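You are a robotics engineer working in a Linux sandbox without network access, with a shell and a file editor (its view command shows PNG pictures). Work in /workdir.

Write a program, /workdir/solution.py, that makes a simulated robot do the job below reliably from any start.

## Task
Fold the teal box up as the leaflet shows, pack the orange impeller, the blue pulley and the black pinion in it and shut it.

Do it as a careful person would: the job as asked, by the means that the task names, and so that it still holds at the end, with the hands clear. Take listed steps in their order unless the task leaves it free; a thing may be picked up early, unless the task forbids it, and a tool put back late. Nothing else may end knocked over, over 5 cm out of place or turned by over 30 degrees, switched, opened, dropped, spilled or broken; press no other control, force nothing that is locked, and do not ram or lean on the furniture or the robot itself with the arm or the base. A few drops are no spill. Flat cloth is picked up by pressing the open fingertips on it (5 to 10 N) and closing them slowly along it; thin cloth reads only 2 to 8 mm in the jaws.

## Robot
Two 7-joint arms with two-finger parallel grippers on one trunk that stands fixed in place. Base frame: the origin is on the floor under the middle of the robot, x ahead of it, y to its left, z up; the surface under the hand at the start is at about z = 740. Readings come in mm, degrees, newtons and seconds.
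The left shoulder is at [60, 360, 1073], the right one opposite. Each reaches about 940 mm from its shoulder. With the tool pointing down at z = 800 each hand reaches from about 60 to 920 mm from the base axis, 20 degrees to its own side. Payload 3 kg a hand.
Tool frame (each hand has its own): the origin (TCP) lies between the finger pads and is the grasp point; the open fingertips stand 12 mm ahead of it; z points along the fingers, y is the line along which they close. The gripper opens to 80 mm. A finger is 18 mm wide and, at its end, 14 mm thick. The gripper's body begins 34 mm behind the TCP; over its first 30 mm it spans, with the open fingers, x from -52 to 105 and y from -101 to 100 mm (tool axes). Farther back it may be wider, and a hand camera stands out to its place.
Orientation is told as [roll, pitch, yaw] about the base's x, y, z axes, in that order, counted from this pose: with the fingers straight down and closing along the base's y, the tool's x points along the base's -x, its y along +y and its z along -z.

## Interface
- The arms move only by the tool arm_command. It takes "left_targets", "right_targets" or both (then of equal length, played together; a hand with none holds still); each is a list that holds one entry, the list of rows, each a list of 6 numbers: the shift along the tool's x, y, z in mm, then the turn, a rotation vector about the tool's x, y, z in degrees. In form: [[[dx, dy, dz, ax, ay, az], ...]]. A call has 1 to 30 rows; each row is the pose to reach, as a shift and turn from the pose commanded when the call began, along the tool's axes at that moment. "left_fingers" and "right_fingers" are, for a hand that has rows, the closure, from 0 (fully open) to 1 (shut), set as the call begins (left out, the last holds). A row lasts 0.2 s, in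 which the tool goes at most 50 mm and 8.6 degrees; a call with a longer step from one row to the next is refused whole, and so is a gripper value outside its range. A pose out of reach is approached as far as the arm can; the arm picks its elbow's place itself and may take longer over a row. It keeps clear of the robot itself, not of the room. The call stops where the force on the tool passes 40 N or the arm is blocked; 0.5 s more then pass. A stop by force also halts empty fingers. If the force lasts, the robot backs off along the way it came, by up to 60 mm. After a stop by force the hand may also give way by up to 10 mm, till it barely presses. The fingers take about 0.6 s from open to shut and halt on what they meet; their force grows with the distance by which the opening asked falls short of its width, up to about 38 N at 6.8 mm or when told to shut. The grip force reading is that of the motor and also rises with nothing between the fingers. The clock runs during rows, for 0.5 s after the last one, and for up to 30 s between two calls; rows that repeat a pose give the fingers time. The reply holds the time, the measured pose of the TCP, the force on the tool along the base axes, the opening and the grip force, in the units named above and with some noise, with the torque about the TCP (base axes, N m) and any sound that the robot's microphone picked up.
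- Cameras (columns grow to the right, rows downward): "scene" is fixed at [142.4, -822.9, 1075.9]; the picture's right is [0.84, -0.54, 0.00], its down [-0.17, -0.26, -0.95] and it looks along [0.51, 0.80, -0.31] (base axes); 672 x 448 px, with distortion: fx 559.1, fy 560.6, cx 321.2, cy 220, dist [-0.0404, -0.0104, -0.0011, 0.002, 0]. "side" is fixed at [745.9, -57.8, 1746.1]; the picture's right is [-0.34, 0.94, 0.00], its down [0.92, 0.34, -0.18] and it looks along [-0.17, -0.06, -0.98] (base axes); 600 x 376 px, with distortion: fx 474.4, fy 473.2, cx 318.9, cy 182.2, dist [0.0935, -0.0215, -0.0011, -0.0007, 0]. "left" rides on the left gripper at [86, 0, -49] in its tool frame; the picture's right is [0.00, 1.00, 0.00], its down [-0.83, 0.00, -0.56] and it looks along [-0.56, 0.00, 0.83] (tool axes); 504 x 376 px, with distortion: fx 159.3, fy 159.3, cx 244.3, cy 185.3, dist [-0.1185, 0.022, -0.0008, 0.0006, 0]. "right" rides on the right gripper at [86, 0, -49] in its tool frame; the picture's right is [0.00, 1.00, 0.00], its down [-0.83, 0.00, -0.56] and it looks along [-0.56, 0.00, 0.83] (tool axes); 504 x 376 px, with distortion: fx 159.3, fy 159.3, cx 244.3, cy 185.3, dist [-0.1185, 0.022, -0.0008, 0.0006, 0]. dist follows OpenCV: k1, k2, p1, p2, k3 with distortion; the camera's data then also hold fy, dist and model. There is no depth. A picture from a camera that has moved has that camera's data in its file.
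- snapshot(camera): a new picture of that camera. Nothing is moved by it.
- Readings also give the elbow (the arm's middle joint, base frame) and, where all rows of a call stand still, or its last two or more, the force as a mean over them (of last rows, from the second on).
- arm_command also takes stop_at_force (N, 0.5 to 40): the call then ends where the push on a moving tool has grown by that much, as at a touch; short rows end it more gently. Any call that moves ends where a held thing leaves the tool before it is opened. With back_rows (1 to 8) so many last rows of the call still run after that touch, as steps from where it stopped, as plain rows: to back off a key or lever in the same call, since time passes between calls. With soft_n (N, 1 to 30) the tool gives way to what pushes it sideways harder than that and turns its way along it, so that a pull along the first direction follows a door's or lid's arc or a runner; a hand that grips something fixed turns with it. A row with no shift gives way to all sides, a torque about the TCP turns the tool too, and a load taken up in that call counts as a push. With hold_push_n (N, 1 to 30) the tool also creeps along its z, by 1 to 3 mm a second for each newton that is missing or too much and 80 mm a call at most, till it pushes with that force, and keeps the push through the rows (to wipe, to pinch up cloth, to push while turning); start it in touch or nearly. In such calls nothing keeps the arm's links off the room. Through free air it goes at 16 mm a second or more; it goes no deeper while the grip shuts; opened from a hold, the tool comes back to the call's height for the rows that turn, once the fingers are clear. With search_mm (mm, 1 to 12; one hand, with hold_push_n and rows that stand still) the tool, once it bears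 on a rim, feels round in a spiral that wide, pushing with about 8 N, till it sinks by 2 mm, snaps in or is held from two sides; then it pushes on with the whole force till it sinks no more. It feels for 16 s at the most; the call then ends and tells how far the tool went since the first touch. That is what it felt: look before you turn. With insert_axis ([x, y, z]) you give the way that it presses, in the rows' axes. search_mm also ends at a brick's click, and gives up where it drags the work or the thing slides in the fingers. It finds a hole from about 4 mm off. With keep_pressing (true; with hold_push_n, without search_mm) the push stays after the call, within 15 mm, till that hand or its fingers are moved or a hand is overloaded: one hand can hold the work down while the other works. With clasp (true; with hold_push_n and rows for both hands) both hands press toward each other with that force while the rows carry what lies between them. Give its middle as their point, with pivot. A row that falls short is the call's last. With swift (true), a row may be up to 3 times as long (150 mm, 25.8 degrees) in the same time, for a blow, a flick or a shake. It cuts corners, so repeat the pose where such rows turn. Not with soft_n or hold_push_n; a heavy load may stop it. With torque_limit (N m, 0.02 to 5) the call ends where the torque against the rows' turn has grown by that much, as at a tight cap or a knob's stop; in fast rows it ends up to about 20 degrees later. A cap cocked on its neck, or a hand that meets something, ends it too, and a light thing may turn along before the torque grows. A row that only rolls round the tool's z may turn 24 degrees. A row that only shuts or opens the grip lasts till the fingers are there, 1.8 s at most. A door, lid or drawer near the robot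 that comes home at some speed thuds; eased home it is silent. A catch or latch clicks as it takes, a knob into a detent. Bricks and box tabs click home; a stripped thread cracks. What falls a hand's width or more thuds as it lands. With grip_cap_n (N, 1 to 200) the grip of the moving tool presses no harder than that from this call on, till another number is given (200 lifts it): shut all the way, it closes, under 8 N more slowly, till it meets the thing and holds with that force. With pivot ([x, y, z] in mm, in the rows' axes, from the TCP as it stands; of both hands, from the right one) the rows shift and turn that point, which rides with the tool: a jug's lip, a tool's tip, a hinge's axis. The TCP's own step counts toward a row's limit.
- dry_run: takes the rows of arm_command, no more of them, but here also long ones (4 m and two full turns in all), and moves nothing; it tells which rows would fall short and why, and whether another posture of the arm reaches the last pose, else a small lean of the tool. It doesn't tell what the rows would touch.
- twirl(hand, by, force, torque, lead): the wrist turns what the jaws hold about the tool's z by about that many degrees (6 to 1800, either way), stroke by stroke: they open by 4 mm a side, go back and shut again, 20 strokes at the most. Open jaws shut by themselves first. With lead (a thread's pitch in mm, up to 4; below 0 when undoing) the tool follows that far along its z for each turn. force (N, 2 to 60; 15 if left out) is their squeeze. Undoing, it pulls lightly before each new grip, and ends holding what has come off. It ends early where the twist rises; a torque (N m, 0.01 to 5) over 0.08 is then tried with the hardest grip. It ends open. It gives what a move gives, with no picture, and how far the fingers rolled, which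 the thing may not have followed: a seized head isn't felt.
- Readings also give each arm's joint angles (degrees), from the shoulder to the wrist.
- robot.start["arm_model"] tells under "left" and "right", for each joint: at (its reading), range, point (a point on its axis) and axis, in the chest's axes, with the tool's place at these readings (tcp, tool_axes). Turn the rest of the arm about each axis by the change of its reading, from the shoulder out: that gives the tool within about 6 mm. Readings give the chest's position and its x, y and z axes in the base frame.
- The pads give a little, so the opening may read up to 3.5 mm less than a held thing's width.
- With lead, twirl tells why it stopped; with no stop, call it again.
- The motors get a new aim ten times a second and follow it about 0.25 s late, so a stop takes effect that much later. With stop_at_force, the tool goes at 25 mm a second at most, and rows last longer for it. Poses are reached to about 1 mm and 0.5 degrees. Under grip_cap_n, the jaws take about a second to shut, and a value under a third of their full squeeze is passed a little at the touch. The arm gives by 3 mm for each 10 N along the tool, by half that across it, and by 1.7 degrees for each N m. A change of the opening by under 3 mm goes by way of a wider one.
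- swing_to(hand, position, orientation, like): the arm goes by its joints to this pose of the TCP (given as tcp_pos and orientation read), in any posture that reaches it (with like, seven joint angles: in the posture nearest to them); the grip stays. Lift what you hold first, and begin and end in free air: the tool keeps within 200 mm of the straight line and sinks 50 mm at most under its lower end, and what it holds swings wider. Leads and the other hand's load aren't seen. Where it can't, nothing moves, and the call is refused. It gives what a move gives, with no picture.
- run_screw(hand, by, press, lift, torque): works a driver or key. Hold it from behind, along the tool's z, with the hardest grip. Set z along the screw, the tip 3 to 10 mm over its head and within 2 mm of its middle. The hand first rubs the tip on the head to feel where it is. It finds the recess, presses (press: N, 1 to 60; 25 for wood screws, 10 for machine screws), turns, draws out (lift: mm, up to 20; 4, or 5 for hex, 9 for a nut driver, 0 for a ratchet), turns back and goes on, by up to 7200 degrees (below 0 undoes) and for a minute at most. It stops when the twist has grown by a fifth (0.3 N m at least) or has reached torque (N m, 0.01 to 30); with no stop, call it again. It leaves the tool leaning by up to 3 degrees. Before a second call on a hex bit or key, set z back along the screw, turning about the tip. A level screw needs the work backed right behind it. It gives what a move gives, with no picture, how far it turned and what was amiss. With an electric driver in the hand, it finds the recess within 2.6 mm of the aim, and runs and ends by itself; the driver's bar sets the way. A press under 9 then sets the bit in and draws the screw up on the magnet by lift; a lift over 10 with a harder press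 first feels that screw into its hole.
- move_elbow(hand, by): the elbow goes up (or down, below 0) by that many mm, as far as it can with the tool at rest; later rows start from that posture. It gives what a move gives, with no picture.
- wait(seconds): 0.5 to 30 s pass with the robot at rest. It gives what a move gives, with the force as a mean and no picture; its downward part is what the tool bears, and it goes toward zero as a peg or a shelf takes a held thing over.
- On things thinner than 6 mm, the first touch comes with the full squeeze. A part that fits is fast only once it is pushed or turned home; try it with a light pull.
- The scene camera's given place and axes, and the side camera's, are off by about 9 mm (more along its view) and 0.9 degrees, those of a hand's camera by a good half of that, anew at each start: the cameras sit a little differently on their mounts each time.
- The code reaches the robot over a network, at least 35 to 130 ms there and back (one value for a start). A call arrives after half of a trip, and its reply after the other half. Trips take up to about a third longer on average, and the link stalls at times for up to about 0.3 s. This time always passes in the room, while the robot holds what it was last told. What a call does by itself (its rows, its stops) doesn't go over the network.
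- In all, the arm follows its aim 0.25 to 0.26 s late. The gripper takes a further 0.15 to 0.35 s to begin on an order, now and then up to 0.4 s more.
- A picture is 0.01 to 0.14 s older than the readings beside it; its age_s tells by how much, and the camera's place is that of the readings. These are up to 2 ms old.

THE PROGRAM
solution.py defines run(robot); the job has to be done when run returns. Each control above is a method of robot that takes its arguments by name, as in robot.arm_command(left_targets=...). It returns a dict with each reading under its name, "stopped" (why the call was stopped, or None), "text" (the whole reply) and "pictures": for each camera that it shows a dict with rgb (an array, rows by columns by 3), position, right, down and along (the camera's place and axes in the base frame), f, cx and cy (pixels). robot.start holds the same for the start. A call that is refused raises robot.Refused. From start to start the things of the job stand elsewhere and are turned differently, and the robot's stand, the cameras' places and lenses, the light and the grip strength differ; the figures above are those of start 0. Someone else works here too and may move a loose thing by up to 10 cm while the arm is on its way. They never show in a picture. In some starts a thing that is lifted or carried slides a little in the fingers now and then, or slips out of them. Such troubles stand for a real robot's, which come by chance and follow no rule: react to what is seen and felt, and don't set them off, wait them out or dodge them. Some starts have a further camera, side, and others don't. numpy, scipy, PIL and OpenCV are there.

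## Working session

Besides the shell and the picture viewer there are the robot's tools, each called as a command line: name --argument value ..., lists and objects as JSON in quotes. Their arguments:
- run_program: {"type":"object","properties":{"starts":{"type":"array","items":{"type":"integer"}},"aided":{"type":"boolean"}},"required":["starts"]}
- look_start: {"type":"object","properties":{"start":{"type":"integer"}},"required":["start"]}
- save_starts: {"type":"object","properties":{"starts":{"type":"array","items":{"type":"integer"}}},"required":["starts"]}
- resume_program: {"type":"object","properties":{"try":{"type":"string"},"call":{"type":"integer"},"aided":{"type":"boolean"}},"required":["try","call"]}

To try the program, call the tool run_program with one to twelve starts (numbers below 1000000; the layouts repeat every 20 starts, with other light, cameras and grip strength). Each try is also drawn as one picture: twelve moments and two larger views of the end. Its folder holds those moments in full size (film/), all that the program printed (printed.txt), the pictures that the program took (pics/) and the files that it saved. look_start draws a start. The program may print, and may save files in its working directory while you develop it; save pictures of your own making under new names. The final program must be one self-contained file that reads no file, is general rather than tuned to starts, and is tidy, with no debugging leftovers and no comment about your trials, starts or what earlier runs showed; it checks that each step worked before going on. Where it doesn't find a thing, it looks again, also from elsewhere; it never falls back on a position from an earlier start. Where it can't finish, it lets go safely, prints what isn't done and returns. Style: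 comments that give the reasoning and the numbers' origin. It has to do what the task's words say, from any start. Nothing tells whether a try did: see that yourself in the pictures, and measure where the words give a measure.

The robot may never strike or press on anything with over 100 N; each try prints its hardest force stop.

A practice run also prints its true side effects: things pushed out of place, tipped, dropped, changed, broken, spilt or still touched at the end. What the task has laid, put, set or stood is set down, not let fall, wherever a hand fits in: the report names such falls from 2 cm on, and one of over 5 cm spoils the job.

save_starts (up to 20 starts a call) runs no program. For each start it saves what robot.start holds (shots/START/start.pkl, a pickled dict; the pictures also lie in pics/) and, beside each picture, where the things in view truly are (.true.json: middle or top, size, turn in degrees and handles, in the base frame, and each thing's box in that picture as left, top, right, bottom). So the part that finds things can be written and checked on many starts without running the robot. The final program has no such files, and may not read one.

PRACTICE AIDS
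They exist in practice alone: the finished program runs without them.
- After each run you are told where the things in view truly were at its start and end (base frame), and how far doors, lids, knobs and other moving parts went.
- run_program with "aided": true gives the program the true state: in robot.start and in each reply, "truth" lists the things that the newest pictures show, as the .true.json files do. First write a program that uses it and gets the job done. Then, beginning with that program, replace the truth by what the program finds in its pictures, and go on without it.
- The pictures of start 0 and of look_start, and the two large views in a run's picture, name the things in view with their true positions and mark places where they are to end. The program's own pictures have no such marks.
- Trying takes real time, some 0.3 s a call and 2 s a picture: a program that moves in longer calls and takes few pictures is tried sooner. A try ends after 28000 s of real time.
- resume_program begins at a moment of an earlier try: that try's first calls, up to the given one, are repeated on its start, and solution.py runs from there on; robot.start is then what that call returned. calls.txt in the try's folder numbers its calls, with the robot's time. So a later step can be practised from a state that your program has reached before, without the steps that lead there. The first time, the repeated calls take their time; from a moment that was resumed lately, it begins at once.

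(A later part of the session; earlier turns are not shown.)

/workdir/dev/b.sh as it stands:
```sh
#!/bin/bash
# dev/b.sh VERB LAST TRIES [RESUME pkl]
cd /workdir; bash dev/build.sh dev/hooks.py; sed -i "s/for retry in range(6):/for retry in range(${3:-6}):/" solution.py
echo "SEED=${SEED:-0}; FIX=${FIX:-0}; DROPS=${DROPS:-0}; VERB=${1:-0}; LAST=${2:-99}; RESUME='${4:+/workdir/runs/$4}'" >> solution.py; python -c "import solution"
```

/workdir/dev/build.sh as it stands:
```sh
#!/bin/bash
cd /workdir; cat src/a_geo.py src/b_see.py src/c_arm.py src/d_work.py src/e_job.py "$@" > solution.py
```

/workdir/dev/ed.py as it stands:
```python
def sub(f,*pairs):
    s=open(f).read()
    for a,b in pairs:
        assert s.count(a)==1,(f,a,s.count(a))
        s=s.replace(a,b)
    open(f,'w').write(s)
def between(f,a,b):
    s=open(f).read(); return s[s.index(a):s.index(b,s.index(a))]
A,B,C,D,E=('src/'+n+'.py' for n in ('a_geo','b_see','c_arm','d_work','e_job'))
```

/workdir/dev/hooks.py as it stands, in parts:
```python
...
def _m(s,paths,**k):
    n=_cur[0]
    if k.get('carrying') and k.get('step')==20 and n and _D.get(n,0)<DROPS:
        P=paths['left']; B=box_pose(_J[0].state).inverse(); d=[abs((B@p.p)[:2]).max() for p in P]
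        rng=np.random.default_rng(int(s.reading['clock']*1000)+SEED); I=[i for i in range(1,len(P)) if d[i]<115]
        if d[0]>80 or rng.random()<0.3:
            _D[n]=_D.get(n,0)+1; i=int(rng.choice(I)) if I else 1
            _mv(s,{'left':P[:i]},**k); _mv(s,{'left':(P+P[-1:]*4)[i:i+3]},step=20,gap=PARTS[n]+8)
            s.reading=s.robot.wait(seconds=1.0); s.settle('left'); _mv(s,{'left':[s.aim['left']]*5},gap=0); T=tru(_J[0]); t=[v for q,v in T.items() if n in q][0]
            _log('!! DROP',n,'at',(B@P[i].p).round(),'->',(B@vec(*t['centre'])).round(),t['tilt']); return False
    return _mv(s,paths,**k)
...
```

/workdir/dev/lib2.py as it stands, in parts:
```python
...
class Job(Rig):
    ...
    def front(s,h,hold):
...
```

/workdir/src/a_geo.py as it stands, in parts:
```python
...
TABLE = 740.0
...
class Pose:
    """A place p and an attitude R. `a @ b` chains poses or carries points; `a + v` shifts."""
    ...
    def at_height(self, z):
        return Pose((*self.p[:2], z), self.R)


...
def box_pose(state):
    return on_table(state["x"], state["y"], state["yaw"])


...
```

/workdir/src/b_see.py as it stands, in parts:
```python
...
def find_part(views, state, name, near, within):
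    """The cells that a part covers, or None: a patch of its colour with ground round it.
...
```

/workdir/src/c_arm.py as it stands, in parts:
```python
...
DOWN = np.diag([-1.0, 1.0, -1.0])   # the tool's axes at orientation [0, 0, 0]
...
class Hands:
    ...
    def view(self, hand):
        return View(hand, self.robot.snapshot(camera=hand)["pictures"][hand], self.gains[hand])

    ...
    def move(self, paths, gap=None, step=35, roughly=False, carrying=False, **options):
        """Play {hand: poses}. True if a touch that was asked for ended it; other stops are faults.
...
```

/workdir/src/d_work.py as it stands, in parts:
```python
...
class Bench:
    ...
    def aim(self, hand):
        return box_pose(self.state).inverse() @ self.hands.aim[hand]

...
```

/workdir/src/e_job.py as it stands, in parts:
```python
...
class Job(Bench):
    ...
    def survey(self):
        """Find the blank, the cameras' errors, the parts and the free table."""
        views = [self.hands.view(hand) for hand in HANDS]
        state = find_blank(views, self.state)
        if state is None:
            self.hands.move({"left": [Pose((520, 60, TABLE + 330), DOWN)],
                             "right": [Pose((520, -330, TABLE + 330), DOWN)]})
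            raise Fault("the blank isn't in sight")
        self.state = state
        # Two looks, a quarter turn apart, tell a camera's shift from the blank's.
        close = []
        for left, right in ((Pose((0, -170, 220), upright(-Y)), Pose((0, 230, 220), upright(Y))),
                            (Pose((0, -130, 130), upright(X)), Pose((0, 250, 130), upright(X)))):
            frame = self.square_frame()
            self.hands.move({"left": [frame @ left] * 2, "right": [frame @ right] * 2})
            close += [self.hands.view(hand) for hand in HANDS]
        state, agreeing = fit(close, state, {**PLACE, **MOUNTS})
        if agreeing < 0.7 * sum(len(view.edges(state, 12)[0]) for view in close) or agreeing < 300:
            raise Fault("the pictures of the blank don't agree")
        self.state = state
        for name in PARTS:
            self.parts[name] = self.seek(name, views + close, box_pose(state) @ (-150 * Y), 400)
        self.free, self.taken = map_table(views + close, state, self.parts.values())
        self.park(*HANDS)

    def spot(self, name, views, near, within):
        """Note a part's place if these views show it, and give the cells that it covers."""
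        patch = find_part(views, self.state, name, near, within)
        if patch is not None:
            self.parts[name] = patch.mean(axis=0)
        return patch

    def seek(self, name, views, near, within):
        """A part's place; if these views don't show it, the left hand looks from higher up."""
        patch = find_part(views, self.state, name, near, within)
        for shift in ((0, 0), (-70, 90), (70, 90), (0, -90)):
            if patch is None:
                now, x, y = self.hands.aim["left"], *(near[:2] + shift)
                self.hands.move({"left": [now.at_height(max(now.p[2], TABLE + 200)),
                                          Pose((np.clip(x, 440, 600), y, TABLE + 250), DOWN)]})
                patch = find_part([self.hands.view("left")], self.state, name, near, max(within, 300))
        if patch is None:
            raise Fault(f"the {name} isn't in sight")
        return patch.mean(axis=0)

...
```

```bash
cd /workdir; cat runs/070_start150/log.txt | cut -c1-190
```

```text
#12 pack the impeller call 566 t=904
  locate 573 impeller [-48 -40] true [-48 -39  28] t97 axis [1. 0.]
  NUDGE 573 impeller 2
  locate 581 impeller [-29 -41] true [-28 -41  15] t180 
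  locate 587 impeller [-35 -43] true [-34 -42  15] t180 
  NUDGE 587 impeller 24
  locate 595 impeller [-15  -9] true [-14  -8  15] t180 
#13 pack the pinion call 606 t=974
  look 610 524,-53,179 mv5 err 1,-0,0 n 355  | 
  locate 615 pinion [-252 -208] true [-252 -207   13] t0 
  STOP 621 stopped in row 9 (left hand): the held thing left the tool; the commanded pose is now the measured one
!! DROP pinion at [10. -3. 59.] -> [-239. -196.   13.] 0
!! [625] Trying to pack the pinion: the pinion isn't in the hand
  look 632 403,-137,196 mv147 err 1,2,-0 n 269  | 
  :: 643 left hand out of reach, approached as far as the arm can: row 7 (row 7: the arm would meet the other arm; short by 8.0 mm and 0.0 degrees)
!! [643] Trying to pack the pinion: a pose is out of reach
!! [660] Trying to pack the pinion: the pinion isn't in sight
!! [677] Trying to pack the pinion: the pinion isn't in sight
!! [695] Trying to pack the pinion: the pinion isn't in sight
!! [712] Trying to pack the pinion: the pinion isn't in sight
!! [729] Trying to pack the pinion: the pinion isn't in sight
!! [746] Trying to pack the pinion: the pinion isn't in sight
end 748 1168.7
```

```bash
cd /workdir; python - <<'E'
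exec(open('dev/ed.py').read())
sub('dev/hooks.py',("_mv(s,{'left':P[:i]},**k); _mv(","_mv(s,{'left':P[:i]},**k)\n            if s.reading['stopped']: return False\n            _mv("))
sub(E,('''        """A part's place; if these views don't show it, the left hand looks from higher up."""
        patch = find_part(views, self.state, name, near, within)
        for shift in ((0, 0), (-70, 90), (70, 90), (0, -90)):
            if patch is None:
                now, x, y = self.hands.aim["left"], *(near[:2] + shift)
                self.hands.move({"left": [now.at_height(max(now.p[2], TABLE + 200)),
                                          Pose((np.clip(x, 440, 600), y, TABLE + 250), DOWN)]})
                patch = find_part([self.hands.view("left")], self.state, name, near, max(within, 300))
''','''        """A part's place. If these views don't show it, the left hand looks from higher up: round
        where it was thought to be, and then before the box, where the parts are laid out."""
        patch = find_part(views, self.state, name, near, within)
        for middle, shift in product((near, self.front()), ((0, 0), (-70, 90), (70, 90), (0, -90))):
            if patch is None:
                now, x, y = self.hands.aim["left"], *(middle[:2] + shift)
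                self.hands.move({"left": [now.at_height(max(now.p[2], TABLE + 200)),
                                          Pose((np.clip(x, 440, 600), y, TABLE + 250), DOWN)]})
                patch = find_part([self.hands.view("left")], self.state, name, middle, max(within, 300))
'''),
("self.seek(name, views + close, box_pose(state) @ (-150 * Y), 400)","self.seek(name, views + close, self.front(), 400)"),
('''    def spot(self, name, views, near, within):''','''    def front(self):
        return box_pose(self.state) @ (-150 * Y)

    def spot(self, name, views, near, within):'''))
E
SEED=2 FIX=563 DROPS=3 bash dev/b.sh 0 14 8 068_start150/step12.pkl
```

```text
(no output)
```

resume_program --try "068_start150" --call 563 --aided true

```text
start 150: the program ran to its end; ended at 1299 s after 237 calls; force stops 0; side effects: none; picture: runs/071_start150/film.png
truly, at the start (base frame, mm): teal box middle [590.0, -52.0, 741.0], turned -172.0 degrees; orange impeller middle [569.0, 101.0, 755.0], turned -179.0 degrees; teal box inside top [590.0, -54.0, 743.0], turned -172.0 degrees; blue pulley middle [584.0, 201.0, 753.0], turned 113.0 degrees; black pinion middle [769.0, 100.0, 753.0], turned -104.0 degrees; teal box lid middle [619.0, -269.0, 741.0], turned to 0.0 degrees (shut 90.0, open 0.0); box leaflet middle [837.0, -190.0, 873.0], turned -88.0 degrees; teal box back wall middle [605.0, -163.0, 741.0], turned to -0.0 degrees (shut 90.0, open 0.0); teal box right lid wing middle [523.0, -285.0, 741.0], turned to 0.0 degrees (shut 90.0, open 0.0); teal box left lid wing middle [715.0, -260.0, 741.0], turned to 0.0 degrees (shut 90.0, open 0.0); teal box right back ear middle [499.0, -177.0, 741.0], turned to 0.0 degrees (shut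 90.0, open 0.0); teal box lid flap middle [632.0, -371.0, 741.0], turned to 0.0 degrees (shut 90.0, open 0.0); teal box left back ear middle [711.0, -149.0, 741.0], turned to 0.0 degrees (shut 90.0, open 0.0); teal box inner wall middle [568.0, 116.0, 741.0], turned to 0.0 degrees (shut 90.0, open 0.0); teal box right side middle [484.0, -66.0, 741.0], turned to 0.0 degrees (shut 90.0, open 0.0); teal box left side middle [696.0, -38.0, 741.0], turned to 0.0 degrees (shut 90.0, open 0.0)
truly, at the end (base frame, mm): teal box middle [519.0, -55.0, 741.0], turned -179.0 degrees; orange impeller middle [555.0, -72.0, 755.0], turned -53.0 degrees; teal box inside top [519.0, -56.0, 743.0], turned -179.0 degrees; blue pulley middle [519.0, -21.0, 756.0], turned 34.0 degrees; black pinion middle [486.0, -70.0, 756.0], turned -156.0 degrees; teal box lid flap middle [522.0, -347.0, 814.0], turned to 80.8 degrees (shut 90.0, open 0.0); teal box left side middle [601.0, -54.0, 767.0], turned to 88.7 degrees (shut 90.0, open 0.0); teal box left back ear middle [574.0, -136.0, 768.0], turned to 93.2 degrees (shut 90.0, open 0.0); teal box left front ear middle [571.0, 29.0, 768.0], turned to 89.6 degrees (shut 90.0, open 0.0); teal box lid middle [521.0, -270.0, 774.0], turned to -1.3 degrees (shut 90.0, open 0.0); teal box wall top middle [518.0, 29.0, 793.0], turned to 79.8 degrees (shut 90.0, open 0.0); teal box right lid wing middle [445.0, -269.0, 794.0], turned to 92.2 degrees (shut 90.0, open 0.0); teal box inner wall middle [518.0, 25.0, 769.0], turned to 99.2 degrees (shut 90.0, open 0.0); teal box left lid wing middle [612.0, -269.0, 788.0], turned to 45.0 degrees (shut 90.0, open 0.0); teal box front wall middle [518.0, 32.0, 767.0], turned to 89.5 degrees (shut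 90.0, open 0.0); teal box back wall middle [520.0, -166.0, 748.0], turned to 14.9 degrees (shut 90.0, open 0.0)
truly, parts that move: teal box lid turns from 90 (shut) to 0 (open) degrees: 0 at the start, -1.3 to 0 on the way, -1.3 at the end; teal box back wall turns from 90 (shut) to 0 (open) degrees: -0 at the start, -0 to 15.5 on the way, 14.9 at the end; teal box right lid wing turns from 90 (shut) to 0 (open) degrees: 0 at the start, 0 to 92.3 on the way, 92.2 at the end; teal box left lid wing turns from 90 (shut) to 0 (open) degrees: 0 at the start, 0 to 45 on the way, 45 at the end; teal box right back ear turns from 90 (shut) to 0 (open) degrees: 0 at the start, 0 to 91.8 on the way, 91.7 at the end; teal box lid flap turns from 90 (shut) to 0 (open) degrees: 0 at the start, 0 to 80.8 on the way, 80.8 at the end; teal box left back ear turns from 90 (shut) to 0 (open) degrees: 0 at the start, 0 to 93.2 on the way, 93.2 at the end; teal box inner wall turns from 90 (shut) to 0 (open) degrees: 0 at the start, 0 to 99.3 on the way, 99.2 at the end
Trying to pack the pinion: the pinion isn't in the hand
Trying to pack the pinion: the pinion isn't in the hand
Trying to pack the pinion: the pinion isn't in the hand
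Trying to pack the pinion: the pinion isn't in the hand
Trying to pack the pulley: the pulley isn't in the hand
Trying to pack the pulley: the pulley isn't in the hand
ALL STEPS DONE
```

```bash
cd /workdir; cat runs/071_start150/log.txt | cut -c1-190
```

```text
#12 pack the impeller call 566 t=904
  locate 573 impeller [-48 -40] true [-48 -39  28] t97 axis [ 1. -0.]
  NUDGE 573 impeller 2
  locate 581 impeller [-26 -41] true [-26 -40  15] t180 
  locate 587 impeller [-27 -41] true [-27 -40  15] t180 
  NUDGE 587 impeller 24
  locate 595 impeller [-8 -7] true [-7 -6 15] t180 
#13 pack the pinion call 606 t=974
  locate 615 pinion [-261 -202] true [-262 -202   13] t0 
  STOP 621 stopped in row 16 (left hand): the held thing left the tool; the commanded pose is now the measured one
!! [621] Trying to pack the pinion: the pinion isn't in the hand
  locate 634 pinion [-150 -114] true [-150 -114   13] t0 
!! [638] Trying to pack the pinion: the pinion isn't in the hand
  locate 651 pinion [-225 -149] true [-225 -149   13] t0 
!! DROP pinion at [-90. -63.  86.] -> [-162.  -64.   13.] 180
!! [661] Trying to pack the pinion: the pinion isn't in the hand
  locate 673 pinion [-160  -64] true [-162  -64   13] t180 
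!! DROP pinion at [-50. -19.  85.] -> [-50. -17.  16.] 180
!! [683] Trying to pack the pinion: the pinion isn't in the hand
  locate 696 pinion [-51 -16] true [-50 -17  16] t180 
  locate 702 pinion [-52 -17] true [-51 -17  16] t180 
  NUDGE 702 pinion 24
  locate 710 pinion [-18 -37] true [-17 -37  16] t180 
  locate 723 impeller [-20  34] true [-19  35  15] t180 
#14 pack the pulley call 734 t=1192
  locate 743 pulley [ -80 -271] true [ -79 -271   13] t0 
!! DROP pulley at [-19. -91.  91.] -> [ -20. -233.   13.] 0
!! [753] Trying to pack the pulley: the pulley isn't in the hand
  locate 767 pulley [ -21 -233] true [ -21 -233   13] t0 
!! DROP pulley at [ -5. -77.  91.] -> [ -1. -28.  16.] 180
!! [777] Trying to pack the pulley: the pulley isn't in the hand
  locate 789 pulley [ -2 -28] true [ -1 -28  16] t180 
end 800 1298.5
```

```bash
cd /workdir; SEED=3 DROPS=2 bash dev/b.sh 0 99 8; cp solution.py dev/sol_072.py
```

```text
(no output)
```

run_program --starts '[152,153,154,155,156,157,158,159,160,161,162,163]' --aided true

```text
start 152: the program ran to its end; ended at 1160 s after 704 calls; force stops 0; side effects: order pinion was dropped, not set down; black pinion was let fall 6 cm into its place; picture: runs/072_start152/film.png
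truly, at the start (base frame, mm): teal box middle [490.0, -113.0, 742.0], turned -153.0 degrees; orange impeller middle [437.0, 178.0, 752.0], turned 144.0 degrees; teal box inside top [491.0, -114.0, 743.0], turned -153.0 degrees; blue pulley middle [646.0, 100.0, 753.0], turned 5.0 degrees; black pinion middle [557.0, 146.0, 753.0], turned 136.0 degrees; teal box left side middle [586.0, -65.0, 742.0], turned to -0.0 degrees (shut 90.0, open 0.0); teal box back wall middle [541.0, -213.0, 742.0], turned to -0.1 degrees (shut 90.0, open 0.0); teal box left back ear middle [636.0, -165.0, 742.0], turned to -0.0 degrees (shut 90.0, open 0.0); teal box front wall middle [440.0, -12.0, 742.0], turned to 0.0 degrees (shut 90.0, open 0.0); teal box right side middle [395.0, -161.0, 742.0], turned to -0.0 degrees (shut 90.0, open 0.0); teal box left front ear middle [536.0, 36.0, 742.0], turned to 0.0 degrees (shut 90.0, open 0.0); teal box right back ear middle [445.0, -261.0, 742.0], turned to -0.0 degrees (shut 90.0, open 0.0); teal box wall top middle [427.0, 13.0, 742.0], turned to 0.0 degrees (shut 90.0, open 0.0); teal box lid middle [589.0, -309.0, 741.0], turned to 0.1 degrees (shut 90.0, open 0.0); teal box left lid wing middle [677.0, -268.0, 741.0], turned to 0.0 degrees (shut 90.0, open 0.0); teal box inner wall middle [414.0, 39.0, 742.0], turned to 0.0 degrees (shut 90.0, open 0.0)
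truly, at the end (base frame, mm): teal box middle [522.0, -44.0, 741.0], turned -179.0 degrees; orange impeller middle [556.0, -58.0, 755.0], turned -27.0 degrees; teal box inside top [522.0, -45.0, 743.0], turned -179.0 degrees; blue pulley middle [521.0, -9.0, 756.0], turned -48.0 degrees; black pinion middle [489.0, -58.0, 756.0], turned -161.0 degrees; teal box wall top middle [520.0, 40.0, 793.0], turned to 80.5 degrees (shut 90.0, open 0.0); teal box front wall middle [520.0, 43.0, 767.0], turned to 89.5 degrees (shut 90.0, open 0.0); teal box inner wall middle [520.0, 36.0, 768.0], turned to 98.6 degrees (shut 90.0, open 0.0); teal box lid flap middle [520.0, 33.0, 767.0], turned to 89.3 degrees (shut 90.0, open 0.0); teal box left front ear middle [573.0, 41.0, 767.0], turned to 89.6 degrees (shut 90.0, open 0.0); teal box right front ear middle [468.0, 39.0, 767.0], turned to 89.6 degrees (shut 90.0, open 0.0); teal box back wall middle [523.0, -130.0, 767.0], turned to 90.5 degrees (shut 90.0, open 0.0); teal box lid middle [522.0, -48.0, 790.0], turned to 91.1 degrees (shut 90.0, open 0.0); teal box right back ear middle [470.0, -127.0, 767.0], turned to 91.9 degrees (shut 90.0, open 0.0); teal box left back ear middle [576.0, -124.0, 767.0], turned to 93.4 degrees (shut 90.0, open 0.0); teal box left lid wing middle [599.0, -44.0, 770.0], turned to 87.9 degrees (shut 90.0, open 0.0)
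truly, parts that move: teal box left side turns from 90 (shut) to 0 (open) degrees: -0 at the start, -0 to 144.9 on the way, 89.5 at the end; teal box back wall turns from 90 (shut) to 0 (open) degrees: -0.1 at the start, -0.3 to 90.6 on the way, 90.5 at the end; teal box left back ear turns from 90 (shut) to 0 (open) degrees: -0 at the start, -22.4 to 172.1 on the way, 93.4 at the end; teal box front wall turns from 90 (shut) to 0 (open) degrees: 0 at the start, 0 to 90.6 on the way, 89.5 at the end; teal box right side turns from 90 (shut) to 0 (open) degrees: -0 at the start, -0 to 147.8 on the way, 89.4 at the end; teal box left front ear turns from 90 (shut) to 0 (open) degrees: 0 at the start, -22.4 to 149.1 on the way, 89.6 at the end; teal box right back ear turns from 90 (shut) to 0 (open) degrees: -0 at the start, -30 to 172.1 on the way, 91.9 at the end; teal box wall top turns from 90 (shut) to 0 (open) degrees: 0 at the start, 0 to 93.5 on the way, 80.5 at the end
Trying to pack the impeller: the impeller isn't in the hand
Trying to pack the impeller: the impeller isn't in the hand
Trying to pack the pinion: the pinion isn't in the hand
Trying to pack the pinion: the pinion isn't in the hand
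Trying to pack the pulley: the pulley isn't in the hand
Trying to pack the pulley: the pulley isn't in the hand
ALL STEPS DONE

start 153: the program ran to its end; ended at 1038 s after 674 calls; force stops 1, the hardest at 40 N; side effects: orange impeller was let fall 4 cm into its place; black pinion was let fall 5 cm into its place; picture: runs/072_start153/film.png
truly, at the start (base frame, mm): teal box middle [513.0, -187.0, 741.0], turned 158.0 degrees; orange impeller middle [743.0, 111.0, 752.0], turned 117.0 degrees; teal box inside top [512.0, -188.0, 743.0], turned 158.0 degrees; blue pulley middle [637.0, 161.0, 753.0], turned -136.0 degrees; black pinion middle [570.0, 73.0, 753.0], turned 179.0 degrees; teal box inner wall middle [575.0, -29.0, 741.0], turned to -0.0 degrees (shut 90.0, open 0.0); teal box right front ear middle [455.0, -43.0, 741.0], turned to -0.0 degrees (shut 90.0, open 0.0); teal box back wall middle [471.0, -291.0, 741.0], turned to -0.0 degrees (shut 90.0, open 0.0); teal box wall top middle [565.0, -56.0, 741.0], turned to -0.0 degrees (shut 90.0, open 0.0); teal box right back ear middle [372.0, -251.0, 741.0], turned to 0.0 degrees (shut 90.0, open 0.0); teal box right side middle [413.0, -147.0, 741.0], turned to -0.0 degrees (shut 90.0, open 0.0); teal box left back ear middle [571.0, -330.0, 741.0], turned to 0.0 degrees (shut 90.0, open 0.0); teal box left side middle [612.0, -226.0, 741.0], turned to -0.0 degrees (shut 90.0, open 0.0); teal box front wall middle [554.0, -82.0, 741.0], turned to -0.0 degrees (shut 90.0, open 0.0); teal box lid middle [432.0, -391.0, 741.0], turned to 0.0 degrees (shut 90.0, open 0.0); teal box right lid wing middle [341.0, -358.0, 741.0], turned to 0.0 degrees (shut 90.0, open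 0.0)
truly, at the end (base frame, mm): teal box middle [519.0, -47.0, 741.0], turned -178.0 degrees; orange impeller middle [554.0, -59.0, 755.0], turned 103.0 degrees; teal box inside top [519.0, -49.0, 743.0], turned -178.0 degrees; blue pulley middle [517.0, -13.0, 756.0], turned -92.0 degrees; black pinion middle [488.0, -60.0, 756.0], turned 169.0 degrees; teal box wall top middle [517.0, 36.0, 793.0], turned to 79.3 degrees (shut 90.0, open 0.0); teal box front wall middle [517.0, 40.0, 767.0], turned to 89.6 degrees (shut 90.0, open 0.0); teal box inner wall middle [517.0, 33.0, 769.0], turned to 99.8 degrees (shut 90.0, open 0.0); teal box left front ear middle [569.0, 38.0, 767.0], turned to 89.6 degrees (shut 90.0, open 0.0); teal box lid flap middle [517.0, 29.0, 765.0], turned to 88.6 degrees (shut 90.0, open 0.0); teal box right front ear middle [464.0, 35.0, 767.0], turned to 89.6 degrees (shut 90.0, open 0.0); teal box back wall middle [522.0, -133.0, 767.0], turned to 90.6 degrees (shut 90.0, open 0.0); teal box lid middle [519.0, -52.0, 789.0], turned to 91.8 degrees (shut 90.0, open 0.0); teal box left back ear middle [575.0, -127.0, 767.0], turned to 92.9 degrees (shut 90.0, open 0.0); teal box left lid wing middle [597.0, -47.0, 769.0], turned to 87.9 degrees (shut 90.0, open 0.0); teal box left side middle [601.0, -45.0, 767.0], turned to 89.6 degrees (shut 90.0, open 0.0)
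truly, parts that move: teal box inner wall turns from 90 (shut) to 0 (open) degrees: -0 at the start, -0 to 109.9 on the way, 99.8 at the end; teal box right front ear turns from 90 (shut) to 0 (open) degrees: -0 at the start, -41.4 to 151.5 on the way, 89.6 at the end; teal box back wall turns from 90 (shut) to 0 (open) degrees: -0 at the start, -0.2 to 90.6 on the way, 90.6 at the end; teal box wall top turns from 90 (shut) to 0 (open) degrees: -0 at the start, -0 to 87.2 on the way, 79.3 at the end; teal box right back ear turns from 90 (shut) to 0 (open) degrees: 0 at the start, -41.4 to 172 on the way, 92.8 at the end; teal box right side turns from 90 (shut) to 0 (open) degrees: -0 at the start, -0 to 150.9 on the way, 89.6 at the end; teal box left back ear turns from 90 (shut) to 0 (open) degrees: 0 at the start, -23.9 to 172 on the way, 92.9 at the end; teal box left side turns from 90 (shut) to 0 (open) degrees: -0 at the start, -0 to 145.5 on the way, 89.6 at the end
Trying to pack the impeller: the impeller isn't in the hand
Trying to pack the impeller: the impeller isn't in the hand
Trying to pack the pinion: stopped in row 5 (left hand): the force on the tool passed its limit at 40 N (the readings are from after the stop); the commanded pose is now the measured one
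Trying to pack the pulley: the pulley isn't in the hand
Trying to pack the pulley: the pulley isn't in the hand
ALL STEPS DONE

start 154: the program ran to its end; ended at 1024 s after 637 calls; force stops 0; side effects: none; picture: runs/072_start154/film.png
truly, at the start (base frame, mm): teal box middle [628.0, -177.0, 742.0], turned 165.0 degrees; orange impeller middle [483.0, 95.0, 752.0], turned -8.0 degrees; teal box inside top [627.0, -178.0, 743.0], turned 165.0 degrees; blue pulley middle [779.0, 44.0, 753.0], turned -33.0 degrees; black pinion middle [683.0, 104.0, 753.0], turned 117.0 degrees; teal box right back ear middle [495.0, -256.0, 742.0], turned to -0.0 degrees (shut 90.0, open 0.0); teal box right lid wing middle [475.0, -366.0, 741.0], turned to 0.0 degrees (shut 90.0, open 0.0); teal box back wall middle [598.0, -285.0, 742.0], turned to -0.1 degrees (shut 90.0, open 0.0); teal box lid middle [570.0, -388.0, 741.0], turned to 0.1 degrees (shut 90.0, open 0.0); teal box right side middle [524.0, -149.0, 742.0], turned to -0.0 degrees (shut 90.0, open 0.0); teal box lid flap middle [543.0, -487.0, 741.0], turned to -0.0 degrees (shut 90.0, open 0.0); teal box left lid wing middle [662.0, -417.0, 741.0], turned to 0.0 degrees (shut 90.0, open 0.0); teal box left back ear middle [701.0, -313.0, 742.0], turned to -0.0 degrees (shut 90.0, open 0.0); teal box left side middle [731.0, -205.0, 742.0], turned to -0.0 degrees (shut 90.0, open 0.0); teal box right front ear middle [554.0, -40.0, 742.0], turned to 0.0 degrees (shut 90.0, open 0.0); teal box front wall middle [657.0, -69.0, 742.0], turned to 0.0 degrees (shut 90.0, open 0.0)
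truly, at the end (base frame, mm): teal box middle [534.0, -60.0, 741.0], turned 176.0 degrees; orange impeller middle [563.0, -78.0, 755.0], turned -88.0 degrees; teal box inside top [534.0, -62.0, 743.0], turned 176.0 degrees; blue pulley middle [834.0, 28.0, 753.0], turned -34.0 degrees; black pinion middle [497.0, -74.0, 756.0], turned 108.0 degrees; teal box lid flap middle [514.0, -351.0, 817.0], turned to 81.5 degrees (shut 90.0, open 0.0); teal box lid middle [519.0, -274.0, 776.0], turned to -1.1 degrees (shut 90.0, open 0.0); teal box left lid wing middle [610.0, -280.0, 791.0], turned to 45.8 degrees (shut 90.0, open 0.0); teal box right lid wing middle [443.0, -267.0, 796.0], turned to 92.3 degrees (shut 90.0, open 0.0); teal box back wall middle [526.0, -171.0, 748.0], turned to 15.7 degrees (shut 90.0, open 0.0); teal box left back ear middle [582.0, -145.0, 768.0], turned to 94.5 degrees (shut 90.0, open 0.0); teal box right back ear middle [475.0, -139.0, 768.0], turned to 91.2 degrees (shut 90.0, open 0.0); teal box left front ear middle [592.0, 19.0, 768.0], turned to 89.6 degrees (shut 90.0, open 0.0); teal box left side middle [616.0, -66.0, 767.0], turned to 88.7 degrees (shut 90.0, open 0.0); teal box wall top middle [539.0, 23.0, 793.0], turned to 80.5 degrees (shut 90.0, open 0.0); teal box front wall middle [540.0, 26.0, 767.0], turned to 89.5 degrees (shut 90.0, open 0.0)
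truly, parts that move: teal box right back ear turns from 90 (shut) to 0 (open) degrees: -0 at the start, -37.3 to 172.1 on the way, 91.2 at the end; teal box right lid wing turns from 90 (shut) to 0 (open) degrees: 0 at the start, 0 to 172 on the way, 92.3 at the end; teal box back wall turns from 90 (shut) to 0 (open) degrees: -0.1 at the start, -1.7 to 15.9 on the way, 15.7 at the end; teal box lid turns from 90 (shut) to 0 (open) degrees: 0.1 at the start, -2.6 to 5.2 on the way, -1.1 at the end; teal box right side turns from 90 (shut) to 0 (open) degrees: -0 at the start, -0 to 149.7 on the way, 88.7 at the end; teal box lid flap turns from 90 (shut) to 0 (open) degrees: -0 at the start, -0 to 153.3 on the way, 81.5 at the end; teal box left lid wing turns from 90 (shut) to 0 (open) degrees: 0 at the start, 0 to 90.2 on the way, 45.8 at the end; teal box left back ear turns from 90 (shut) to 0 (open) degrees: -0 at the start, -28.1 to 172.1 on the way, 94.5 at the end
Trying to pack the impeller: the impeller isn't in the hand
Trying to pack the pinion: the pinion isn't in the hand
Trying to pack the pulley: the pulley isn't in the hand
Trying to pack the pulley: a pose is out of reach
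Trying to pack the pulley: a pose is out of reach
Trying to pack the pulley: a pose is out of reach
Trying to pack the pulley: a pose is out of reach
Trying to pack the pulley: a pose is out of reach
Trying to pack the pulley: a pose is out of reach
Trying to pack the pulley: a pose is out of reach
FAILED pack the pulley

start 155: the program ran to its end; ended at 1122 s after 678 calls; force stops 0; side effects: orange impeller was let fall 4 cm into its place; blue pulley was let fall 5 cm into its place; picture: runs/072_start155/film.png
truly, at the start (base frame, mm): teal box middle [534.0, -124.0, 742.0], turned 174.0 degrees; orange impeller middle [431.0, 88.0, 752.0], turned -19.0 degrees; teal box inside top [534.0, -126.0, 743.0], turned 174.0 degrees; blue pulley middle [701.0, 48.0, 753.0], turned 83.0 degrees; black pinion middle [683.0, -52.0, 755.0], turned 173.0 degrees; teal box inner wall middle [551.0, 44.0, 742.0], turned to -0.0 degrees (shut 90.0, open 0.0); teal box wall top middle [548.0, 16.0, 742.0], turned to -0.0 degrees (shut 90.0, open 0.0); teal box lid middle [512.0, -342.0, 742.0], turned to 0.0 degrees (shut 90.0, open 0.0); teal box back wall middle [523.0, -236.0, 742.0], turned to -0.0 degrees (shut 90.0, open 0.0); teal box right lid wing middle [415.0, -336.0, 741.0], turned to 0.0 degrees (shut 90.0, open 0.0); teal box front wall middle [545.0, -13.0, 742.0], turned to 0.0 degrees (shut 90.0, open 0.0); teal box left front ear middle [652.0, -23.0, 741.0], turned to 0.0 degrees (shut 90.0, open 0.0); teal box left lid wing middle [608.0, -356.0, 742.0], turned to -0.0 degrees (shut 90.0, open 0.0); teal box right back ear middle [416.0, -225.0, 742.0], turned to 0.0 degrees (shut 90.0, open 0.0); teal box lid flap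 middle [501.0, -444.0, 741.0], turned to 0.0 degrees (shut 90.0, open 0.0); teal box left back ear middle [629.0, -246.0, 742.0], turned to 0.0 degrees (shut 90.0, open 0.0)
truly, at the end (base frame, mm): teal box middle [520.0, -49.0, 741.0], turned -179.0 degrees; orange impeller middle [554.0, -65.0, 755.0], turned 23.0 degrees; teal box inside top [520.0, -51.0, 743.0], turned -179.0 degrees; blue pulley middle [519.0, -15.0, 756.0], turned 171.0 degrees; black pinion middle [487.0, -65.0, 756.0], turned 158.0 degrees; teal box wall top middle [518.0, 34.0, 793.0], turned to 79.6 degrees (shut 90.0, open 0.0); teal box front wall middle [518.0, 38.0, 767.0], turned to 89.5 degrees (shut 90.0, open 0.0); teal box inner wall middle [518.0, 31.0, 769.0], turned to 99.4 degrees (shut 90.0, open 0.0); teal box lid flap middle [518.0, 27.0, 765.0], turned to 88.5 degrees (shut 90.0, open 0.0); teal box left front ear middle [571.0, 35.0, 767.0], turned to 89.6 degrees (shut 90.0, open 0.0); teal box right front ear middle [466.0, 33.0, 767.0], turned to 89.6 degrees (shut 90.0, open 0.0); teal box back wall middle [521.0, -135.0, 767.0], turned to 90.5 degrees (shut 90.0, open 0.0); teal box lid middle [520.0, -54.0, 789.0], turned to 91.8 degrees (shut 90.0, open 0.0); teal box right back ear middle [468.0, -133.0, 767.0], turned to 91.1 degrees (shut 90.0, open 0.0); teal box left back ear middle [574.0, -130.0, 767.0], turned to 92.8 degrees (shut 90.0, open 0.0); teal box left lid wing middle [598.0, -50.0, 769.0], turned to 87.9 degrees (shut 90.0, open 0.0)
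truly, parts that move: teal box inner wall turns from 90 (shut) to 0 (open) degrees: -0 at the start, -0 to 110 on the way, 99.4 at the end; teal box wall top turns from 90 (shut) to 0 (open) degrees: -0 at the start, -0 to 93.5 on the way, 79.6 at the end; teal box lid turns from 90 (shut) to 0 (open) degrees: 0 at the start, -1.3 to 91.8 on the way, 91.8 at the end; teal box back wall turns from 90 (shut) to 0 (open) degrees: -0 at the start, -0.4 to 90.6 on the way, 90.5 at the end; teal box right lid wing turns from 90 (shut) to 0 (open) degrees: 0 at the start, 0 to 172 on the way, 91.6 at the end; teal box front wall turns from 90 (shut) to 0 (open) degrees: 0 at the start, 0 to 90.6 on the way, 89.5 at the end; teal box left front ear turns from 90 (shut) to 0 (open) degrees: 0 at the start, -26.4 to 152.9 on the way, 89.6 at the end; teal box left lid wing turns from 90 (shut) to 0 (open) degrees: -0 at the start, -0 to 92.2 on the way, 87.9 at the end
Trying to pack the impeller: the impeller isn't in the hand
Trying to pack the pinion: the pinion isn't in the hand
Trying to pack the pulley: the pulley isn't in the hand
Trying to pack the pulley: the pulley isn't in the hand
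ALL STEPS DONE

start 156: the program ran to its end; ended at 1133 s after 697 calls; force stops 0; side effects: order pulley was dropped, not set down; order pinion was dropped, not set down; blue pulley was let fall 5 cm into its place; black pinion was let fall 6 cm into its place; picture: runs/072_start156/film.png
truly, at the start (base frame, mm): teal box middle [558.0, -53.0, 741.0], turned -161.0 degrees; orange impeller middle [556.0, 214.0, 752.0], turned 120.0 degrees; teal box inside top [558.0, -54.0, 743.0], turned -161.0 degrees; blue pulley middle [641.0, 189.0, 753.0], turned 139.0 degrees; black pinion middle [428.0, 203.0, 753.0], turned 146.0 degrees; teal box right side middle [457.0, -88.0, 741.0], turned to -0.0 degrees (shut 90.0, open 0.0); teal box right front ear middle [419.0, 18.0, 741.0], turned to -0.0 degrees (shut 90.0, open 0.0); teal box inner wall middle [501.0, 107.0, 741.0], turned to -0.0 degrees (shut 90.0, open 0.0); teal box wall top middle [511.0, 81.0, 741.0], turned to -0.0 degrees (shut 90.0, open 0.0); teal box right back ear middle [494.0, -194.0, 741.0], turned to 0.0 degrees (shut 90.0, open 0.0); teal box front wall middle [520.0, 53.0, 741.0], turned to -0.0 degrees (shut 90.0, open 0.0); teal box left front ear middle [621.0, 89.0, 741.0], turned to -0.0 degrees (shut 90.0, open 0.0); teal box back wall middle [595.0, -158.0, 741.0], turned to -0.0 degrees (shut 90.0, open 0.0); teal box left side middle [659.0, -17.0, 741.0], turned to -0.0 degrees (shut 90.0, open 0.0); teal box right lid wing middle [540.0, -295.0, 741.0], turned to 0.0 degrees (shut 90.0, open 0.0); teal box left back ear middle [696.0, -122.0, 741.0], turned to 0.0 degrees (shut 90.0, open 0.0)
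truly, at the end (base frame, mm): teal box middle [521.0, -47.0, 741.0], turned -178.0 degrees; orange impeller middle [554.0, -62.0, 755.0], turned 76.0 degrees; teal box inside top [521.0, -49.0, 743.0], turned -178.0 degrees; blue pulley middle [519.0, -12.0, 756.0], turned 32.0 degrees; black pinion middle [488.0, -63.0, 756.0], turned 89.0 degrees; teal box wall top middle [518.0, 36.0, 793.0], turned to 81.1 degrees (shut 90.0, open 0.0); teal box front wall middle [518.0, 40.0, 767.0], turned to 89.5 degrees (shut 90.0, open 0.0); teal box inner wall middle [518.0, 33.0, 768.0], turned to 98.0 degrees (shut 90.0, open 0.0); teal box lid flap middle [518.0, 29.0, 765.0], turned to 88.6 degrees (shut 90.0, open 0.0); teal box left front ear middle [570.0, 38.0, 767.0], turned to 89.6 degrees (shut 90.0, open 0.0); teal box right front ear middle [466.0, 35.0, 767.0], turned to 89.6 degrees (shut 90.0, open 0.0); teal box back wall middle [523.0, -133.0, 767.0], turned to 90.5 degrees (shut 90.0, open 0.0); teal box lid middle [521.0, -52.0, 789.0], turned to 91.8 degrees (shut 90.0, open 0.0); teal box right back ear middle [470.0, -130.0, 767.0], turned to 93.6 degrees (shut 90.0, open 0.0); teal box left back ear middle [576.0, -128.0, 767.0], turned to 92.1 degrees (shut 90.0, open 0.0); teal box left lid wing middle [598.0, -47.0, 769.0], turned to 87.9 degrees (shut 90.0, open 0.0)
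truly, parts that move: teal box right side turns from 90 (shut) to 0 (open) degrees: -0 at the start, -0 to 150.3 on the way, 89.6 at the end; teal box right front ear turns from 90 (shut) to 0 (open) degrees: -0 at the start, -39.1 to 148.7 on the way, 89.6 at the end; teal box inner wall turns from 90 (shut) to 0 (open) degrees: -0 at the start, -0 to 111 on the way, 98 at the end; teal box wall top turns from 90 (shut) to 0 (open) degrees: -0 at the start, -0 to 94.2 on the way, 81.1 at the end; teal box right back ear turns from 90 (shut) to 0 (open) degrees: 0 at the start, -39.1 to 172.1 on the way, 93.6 at the end; teal box front wall turns from 90 (shut) to 0 (open) degrees: -0 at the start, -0.1 to 90.6 on the way, 89.5 at the end; teal box left front ear turns from 90 (shut) to 0 (open) degrees: -0 at the start, -24.5 to 154.1 on the way, 89.6 at the end; teal box back wall turns from 90 (shut) to 0 (open) degrees: -0 at the start, -0.1 to 90.6 on the way, 90.5 at the end
Trying to pack the impeller: the impeller isn't in the hand
Trying to pack the impeller: the impeller isn't in the hand
Trying to pack the pinion: the pinion isn't in the hand
Trying to pack the pinion: the pinion isn't in the hand
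Trying to pack the pinion: the pinion isn't in the hand
Trying to pack the pulley: the pulley isn't in the hand
Trying to pack the pulley: the pulley isn't in the hand
ALL STEPS DONE

start 157: the program ran to its end; ended at 1315 s after 807 calls; force stops 0; side effects: none; picture: runs/072_start157/film.png
truly, at the start (base frame, mm): teal box middle [521.0, -100.0, 741.0], turned 147.0 degrees; orange impeller middle [489.0, 151.0, 752.0], turned 96.0 degrees; teal box inside top [520.0, -101.0, 743.0], turned 147.0 degrees; blue pulley middle [562.0, 163.0, 753.0], turned -176.0 degrees; black pinion middle [640.0, 182.0, 753.0], turned 81.0 degrees; teal box left side middle [610.0, -158.0, 741.0], turned to -0.0 degrees (shut 90.0, open 0.0); teal box left back ear middle [549.0, -252.0, 741.0], turned to 0.0 degrees (shut 90.0, open 0.0); teal box back wall middle [459.0, -194.0, 741.0], turned to -0.0 degrees (shut 90.0, open 0.0); teal box inner wall middle [614.0, 42.0, 741.0], turned to -0.0 degrees (shut 90.0, open 0.0); teal box left front ear middle [672.0, -64.0, 741.0], turned to -0.0 degrees (shut 90.0, open 0.0); teal box right front ear middle [493.0, 53.0, 741.0], turned to -0.0 degrees (shut 90.0, open 0.0); teal box wall top middle [598.0, 18.0, 741.0], turned to -0.0 degrees (shut 90.0, open 0.0); teal box left lid wing middle [480.0, -339.0, 741.0], turned to 0.0 degrees (shut 90.0, open 0.0); teal box front wall middle [582.0, -6.0, 741.0], turned to -0.0 degrees (shut 90.0, open 0.0); teal box lid middle [401.0, -283.0, 741.0], turned to 0.0 degrees (shut 90.0, open 0.0); box leaflet middle [872.0, -51.0, 873.0], turned -79.0 degrees
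truly, at the end (base frame, mm): teal box middle [524.0, -56.0, 741.0], turned 180.0 degrees; orange impeller middle [559.0, -71.0, 755.0], turned 78.0 degrees; teal box inside top [524.0, -58.0, 743.0], turned 180.0 degrees; blue pulley middle [486.0, 315.0, 753.0], turned 120.0 degrees; black pinion middle [494.0, -72.0, 756.0], turned -157.0 degrees; teal box lid flap middle [523.0, -347.0, 818.0], turned to 80.4 degrees (shut 90.0, open 0.0); teal box lid middle [523.0, -271.0, 777.0], turned to -1.1 degrees (shut 90.0, open 0.0); teal box right lid wing middle [447.0, -268.0, 797.0], turned to 92.1 degrees (shut 90.0, open 0.0); teal box left lid wing middle [614.0, -271.0, 791.0], turned to 46.3 degrees (shut 90.0, open 0.0); teal box back wall middle [524.0, -167.0, 749.0], turned to 16.0 degrees (shut 90.0, open 0.0); teal box left back ear middle [577.0, -138.0, 768.0], turned to 93.1 degrees (shut 90.0, open 0.0); teal box right back ear middle [470.0, -137.0, 768.0], turned to 93.7 degrees (shut 90.0, open 0.0); teal box wall top middle [525.0, 27.0, 793.0], turned to 82.9 degrees (shut 90.0, open 0.0); teal box front wall middle [525.0, 31.0, 767.0], turned to 89.5 degrees (shut 90.0, open 0.0); teal box right front ear middle [472.0, 28.0, 768.0], turned to 89.6 degrees (shut 90.0, open 0.0); teal box inner wall middle [525.0, 24.0, 768.0], turned to 96.2 degrees (shut 90.0, open 0.0)
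truly, parts that move: teal box left side turns from 90 (shut) to 0 (open) degrees: -0 at the start, -0 to 146.7 on the way, 88.8 at the end; teal box left back ear turns from 90 (shut) to 0 (open) degrees: 0 at the start, -27.2 to 172 on the way, 93.1 at the end; teal box back wall turns from 90 (shut) to 0 (open) degrees: -0 at the start, -0.3 to 17.1 on the way, 16 at the end; teal box inner wall turns from 90 (shut) to 0 (open) degrees: -0 at the start, -0 to 109.2 on the way, 96.2 at the end; teal box left front ear turns from 90 (shut) to 0 (open) degrees: -0 at the start, -27.3 to 151.6 on the way, 89.6 at the end; teal box right front ear turns from 90 (shut) to 0 (open) degrees: -0 at the start, -37.8 to 148.1 on the way, 89.6 at the end; teal box wall top turns from 90 (shut) to 0 (open) degrees: -0 at the start, -0 to 95.8 on the way, 82.9 at the end; teal box left lid wing turns from 90 (shut) to 0 (open) degrees: 0 at the start, 0 to 90.9 on the way, 46.3 at the end
Trying to pack the pinion: the pinion isn't in the hand
Trying to pack the pinion: the pinion isn't in the hand
Trying to pack the pinion: the impeller isn't in the hand
Trying to pack the pulley: the pulley isn't in the hand
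Trying to pack the pulley: the pulley isn't in the hand
Trying to pack the pulley: the fingers don't get round the pulley
Trying to pack the pulley: the pulley isn't in the hand
Trying to pack the pulley: the pulley isn't in the hand
Trying to pack the pulley: the pulley isn't in the hand
Trying to pack the pulley: the pulley isn't in the hand
Trying to pack the pulley: the pulley isn't in the hand
FAILED pack the pulley

start 158: the program ran to its end; ended at 1069 s after 693 calls; force stops 0; side effects: order pulley was dropped, not set down; blue pulley was let fall 6 cm into its place; picture: runs/072_start158/film.png
truly, at the start (base frame, mm): teal box middle [487.0, -48.0, 741.0], turned -178.0 degrees; orange impeller middle [395.0, 95.0, 755.0], turned -159.0 degrees; teal box inside top [487.0, -50.0, 743.0], turned -178.0 degrees; blue pulley middle [584.0, 207.0, 753.0], turned 32.0 degrees; black pinion middle [660.0, 122.0, 753.0], turned -47.0 degrees; teal box left back ear middle [598.0, -156.0, 741.0], turned to 0.0 degrees (shut 90.0, open 0.0); teal box left side middle [594.0, -44.0, 741.0], turned to -0.0 degrees (shut 90.0, open 0.0); teal box back wall middle [491.0, -161.0, 741.0], turned to -0.0 degrees (shut 90.0, open 0.0); teal box left lid wing middle [592.0, -267.0, 741.0], turned to 0.0 degrees (shut 90.0, open 0.0); box leaflet middle [806.0, -251.0, 873.0], turned -87.0 degrees; teal box lid middle [495.0, -267.0, 741.0], turned to 0.0 degrees (shut 90.0, open 0.0); teal box right back ear middle [384.0, -164.0, 741.0], turned to 0.0 degrees (shut 90.0, open 0.0); teal box left front ear middle [589.0, 68.0, 741.0], turned to -0.0 degrees (shut 90.0, open 0.0); teal box right lid wing middle [399.0, -275.0, 741.0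], turned to 0.0 degrees (shut 90.0, open 0.0); teal box lid flap middle [500.0, -370.0, 741.0], turned to 0.0 degrees (shut 90.0, open 0.0); teal box right side middle [379.0, -53.0, 741.0], turned to 0.0 degrees (shut 90.0, open 0.0)
truly, at the end (base frame, mm): teal box middle [515.0, -47.0, 741.0], turned -179.0 degrees; orange impeller middle [547.0, -63.0, 755.0], turned 164.0 degrees; teal box inside top [515.0, -49.0, 743.0], turned -179.0 degrees; blue pulley middle [515.0, -12.0, 756.0], turned -60.0 degrees; black pinion middle [482.0, -64.0, 756.0], turned 30.0 degrees; teal box wall top middle [513.0, 36.0, 793.0], turned to 81.3 degrees (shut 90.0, open 0.0); teal box front wall middle [513.0, 40.0, 767.0], turned to 89.5 degrees (shut 90.0, open 0.0); teal box inner wall middle [513.0, 33.0, 768.0], turned to 97.8 degrees (shut 90.0, open 0.0); teal box lid flap middle [513.0, 29.0, 766.0], turned to 88.9 degrees (shut 90.0, open 0.0); teal box left front ear middle [566.0, 37.0, 767.0], turned to 89.6 degrees (shut 90.0, open 0.0); teal box right front ear middle [461.0, 35.0, 767.0], turned to 89.6 degrees (shut 90.0, open 0.0); teal box back wall middle [516.0, -134.0, 767.0], turned to 90.6 degrees (shut 90.0, open 0.0); teal box lid middle [515.0, -52.0, 790.0], turned to 91.5 degrees (shut 90.0, open 0.0); teal box right back ear middle [463.0, -130.0, 767.0], turned to 92.7 degrees (shut 90.0, open 0.0); teal box left back ear middle [569.0, -128.0, 767.0], turned to 93.6 degrees (shut 90.0, open 0.0); teal box left lid wing middle [592.0, -48.0, 770.0], turned to 87.9 degrees (shut 90.0, open 0.0)
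truly, parts that move: teal box left back ear turns from 90 (shut) to 0 (open) degrees: 0 at the start, -27.3 to 172 on the way, 93.6 at the end; teal box left side turns from 90 (shut) to 0 (open) degrees: -0 at the start, -0 to 146.8 on the way, 89.5 at the end; teal box back wall turns from 90 (shut) to 0 (open) degrees: -0 at the start, -0.3 to 90.6 on the way, 90.6 at the end; teal box left lid wing turns from 90 (shut) to 0 (open) degrees: 0 at the start, 0 to 91.9 on the way, 87.9 at the end; teal box lid turns from 90 (shut) to 0 (open) degrees: 0 at the start, -1 to 91.5 on the way, 91.5 at the end; teal box right back ear turns from 90 (shut) to 0 (open) degrees: 0 at the start, -40.8 to 172 on the way, 92.7 at the end; teal box left front ear turns from 90 (shut) to 0 (open) degrees: -0 at the start, -27.4 to 150.9 on the way, 89.6 at the end; teal box right lid wing turns from 90 (shut) to 0 (open) degrees: 0 at the start, 0 to 172 on the way, 92.1 at the end
Trying to pack the impeller: the impeller isn't in the hand
Trying to pack the impeller: the impeller isn't in the hand
Trying to pack the pinion: the pinion isn't in the hand
Trying to pack the pinion: the pinion isn't in the hand
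Trying to pack the pulley: the pulley isn't in the hand
Trying to pack the pulley: the pulley isn't in the hand
ALL STEPS DONE

start 159: the program ran to its end; ended at 1074 s after 685 calls; force stops 0; side effects: none; picture: runs/072_start159/film.png
truly, at the start (base frame, mm): teal box middle [472.0, -176.0, 741.0], turned -159.0 degrees; orange impeller middle [572.0, 61.0, 752.0], turned -111.0 degrees; teal box inside top [473.0, -177.0, 743.0], turned -159.0 degrees; blue pulley middle [649.0, -33.0, 753.0], turned -164.0 degrees; black pinion middle [453.0, 148.0, 753.0], turned 142.0 degrees; teal box back wall middle [512.0, -280.0, 741.0], turned to -0.0 degrees (shut 90.0, open 0.0); teal box right side middle [372.0, -214.0, 741.0], turned to 0.0 degrees (shut 90.0, open 0.0); teal box right back ear middle [412.0, -318.0, 741.0], turned to 0.0 degrees (shut 90.0, open 0.0); teal box left side middle [572.0, -137.0, 741.0], turned to -0.0 degrees (shut 90.0, open 0.0); teal box left back ear middle [612.0, -242.0, 741.0], turned to 0.0 degrees (shut 90.0, open 0.0); teal box front wall middle [432.0, -71.0, 741.0], turned to -0.0 degrees (shut 90.0, open 0.0); teal box lid middle [551.0, -380.0, 741.0], turned to 0.0 degrees (shut 90.0, open 0.0); teal box right front ear middle [332.0, -109.0, 741.0], turned to -0.0 degrees (shut 90.0, open 0.0); teal box wall top middle [422.0, -44.0, 741.0], turned to -0.0 degrees (shut 90.0, open 0.0); teal box right lid wing middle [461.0, -418.0, 741.0], turned to 0.0 degrees (shut 90.0, open 0.0); teal box left front ear middle [532.0, -32.0, 741.0], turned to -0.0 degrees (shut 90.0, open 0.0)
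truly, at the end (base frame, mm): teal box middle [514.0, -34.0, 741.0], turned -179.0 degrees; orange impeller middle [547.0, -49.0, 755.0], turned 153.0 degrees; teal box inside top [514.0, -36.0, 743.0], turned -179.0 degrees; blue pulley middle [517.0, 1.0, 756.0], turned 95.0 degrees; black pinion middle [481.0, -52.0, 756.0], turned -33.0 degrees; teal box wall top middle [513.0, 49.0, 793.0], turned to 80.1 degrees (shut 90.0, open 0.0); teal box front wall middle [513.0, 52.0, 767.0], turned to 89.5 degrees (shut 90.0, open 0.0); teal box inner wall middle [513.0, 45.0, 769.0], turned to 99.0 degrees (shut 90.0, open 0.0); teal box lid flap middle [513.0, 42.0, 765.0], turned to 88.6 degrees (shut 90.0, open 0.0); teal box right front ear middle [461.0, 49.0, 767.0], turned to 89.6 degrees (shut 90.0, open 0.0); teal box left front ear middle [565.0, 50.0, 767.0], turned to 89.6 degrees (shut 90.0, open 0.0); teal box back wall middle [515.0, -121.0, 767.0], turned to 90.5 degrees (shut 90.0, open 0.0); teal box lid middle [514.0, -39.0, 789.0], turned to 91.8 degrees (shut 90.0, open 0.0); teal box right back ear middle [462.0, -117.0, 767.0], turned to 91.8 degrees (shut 90.0, open 0.0); teal box left back ear middle [568.0, -116.0, 767.0], turned to 92.7 degrees (shut 90.0, open 0.0); teal box right lid wing middle [438.0, -37.0, 769.0], turned to 92.4 degrees (shut 90.0, open 0.0)
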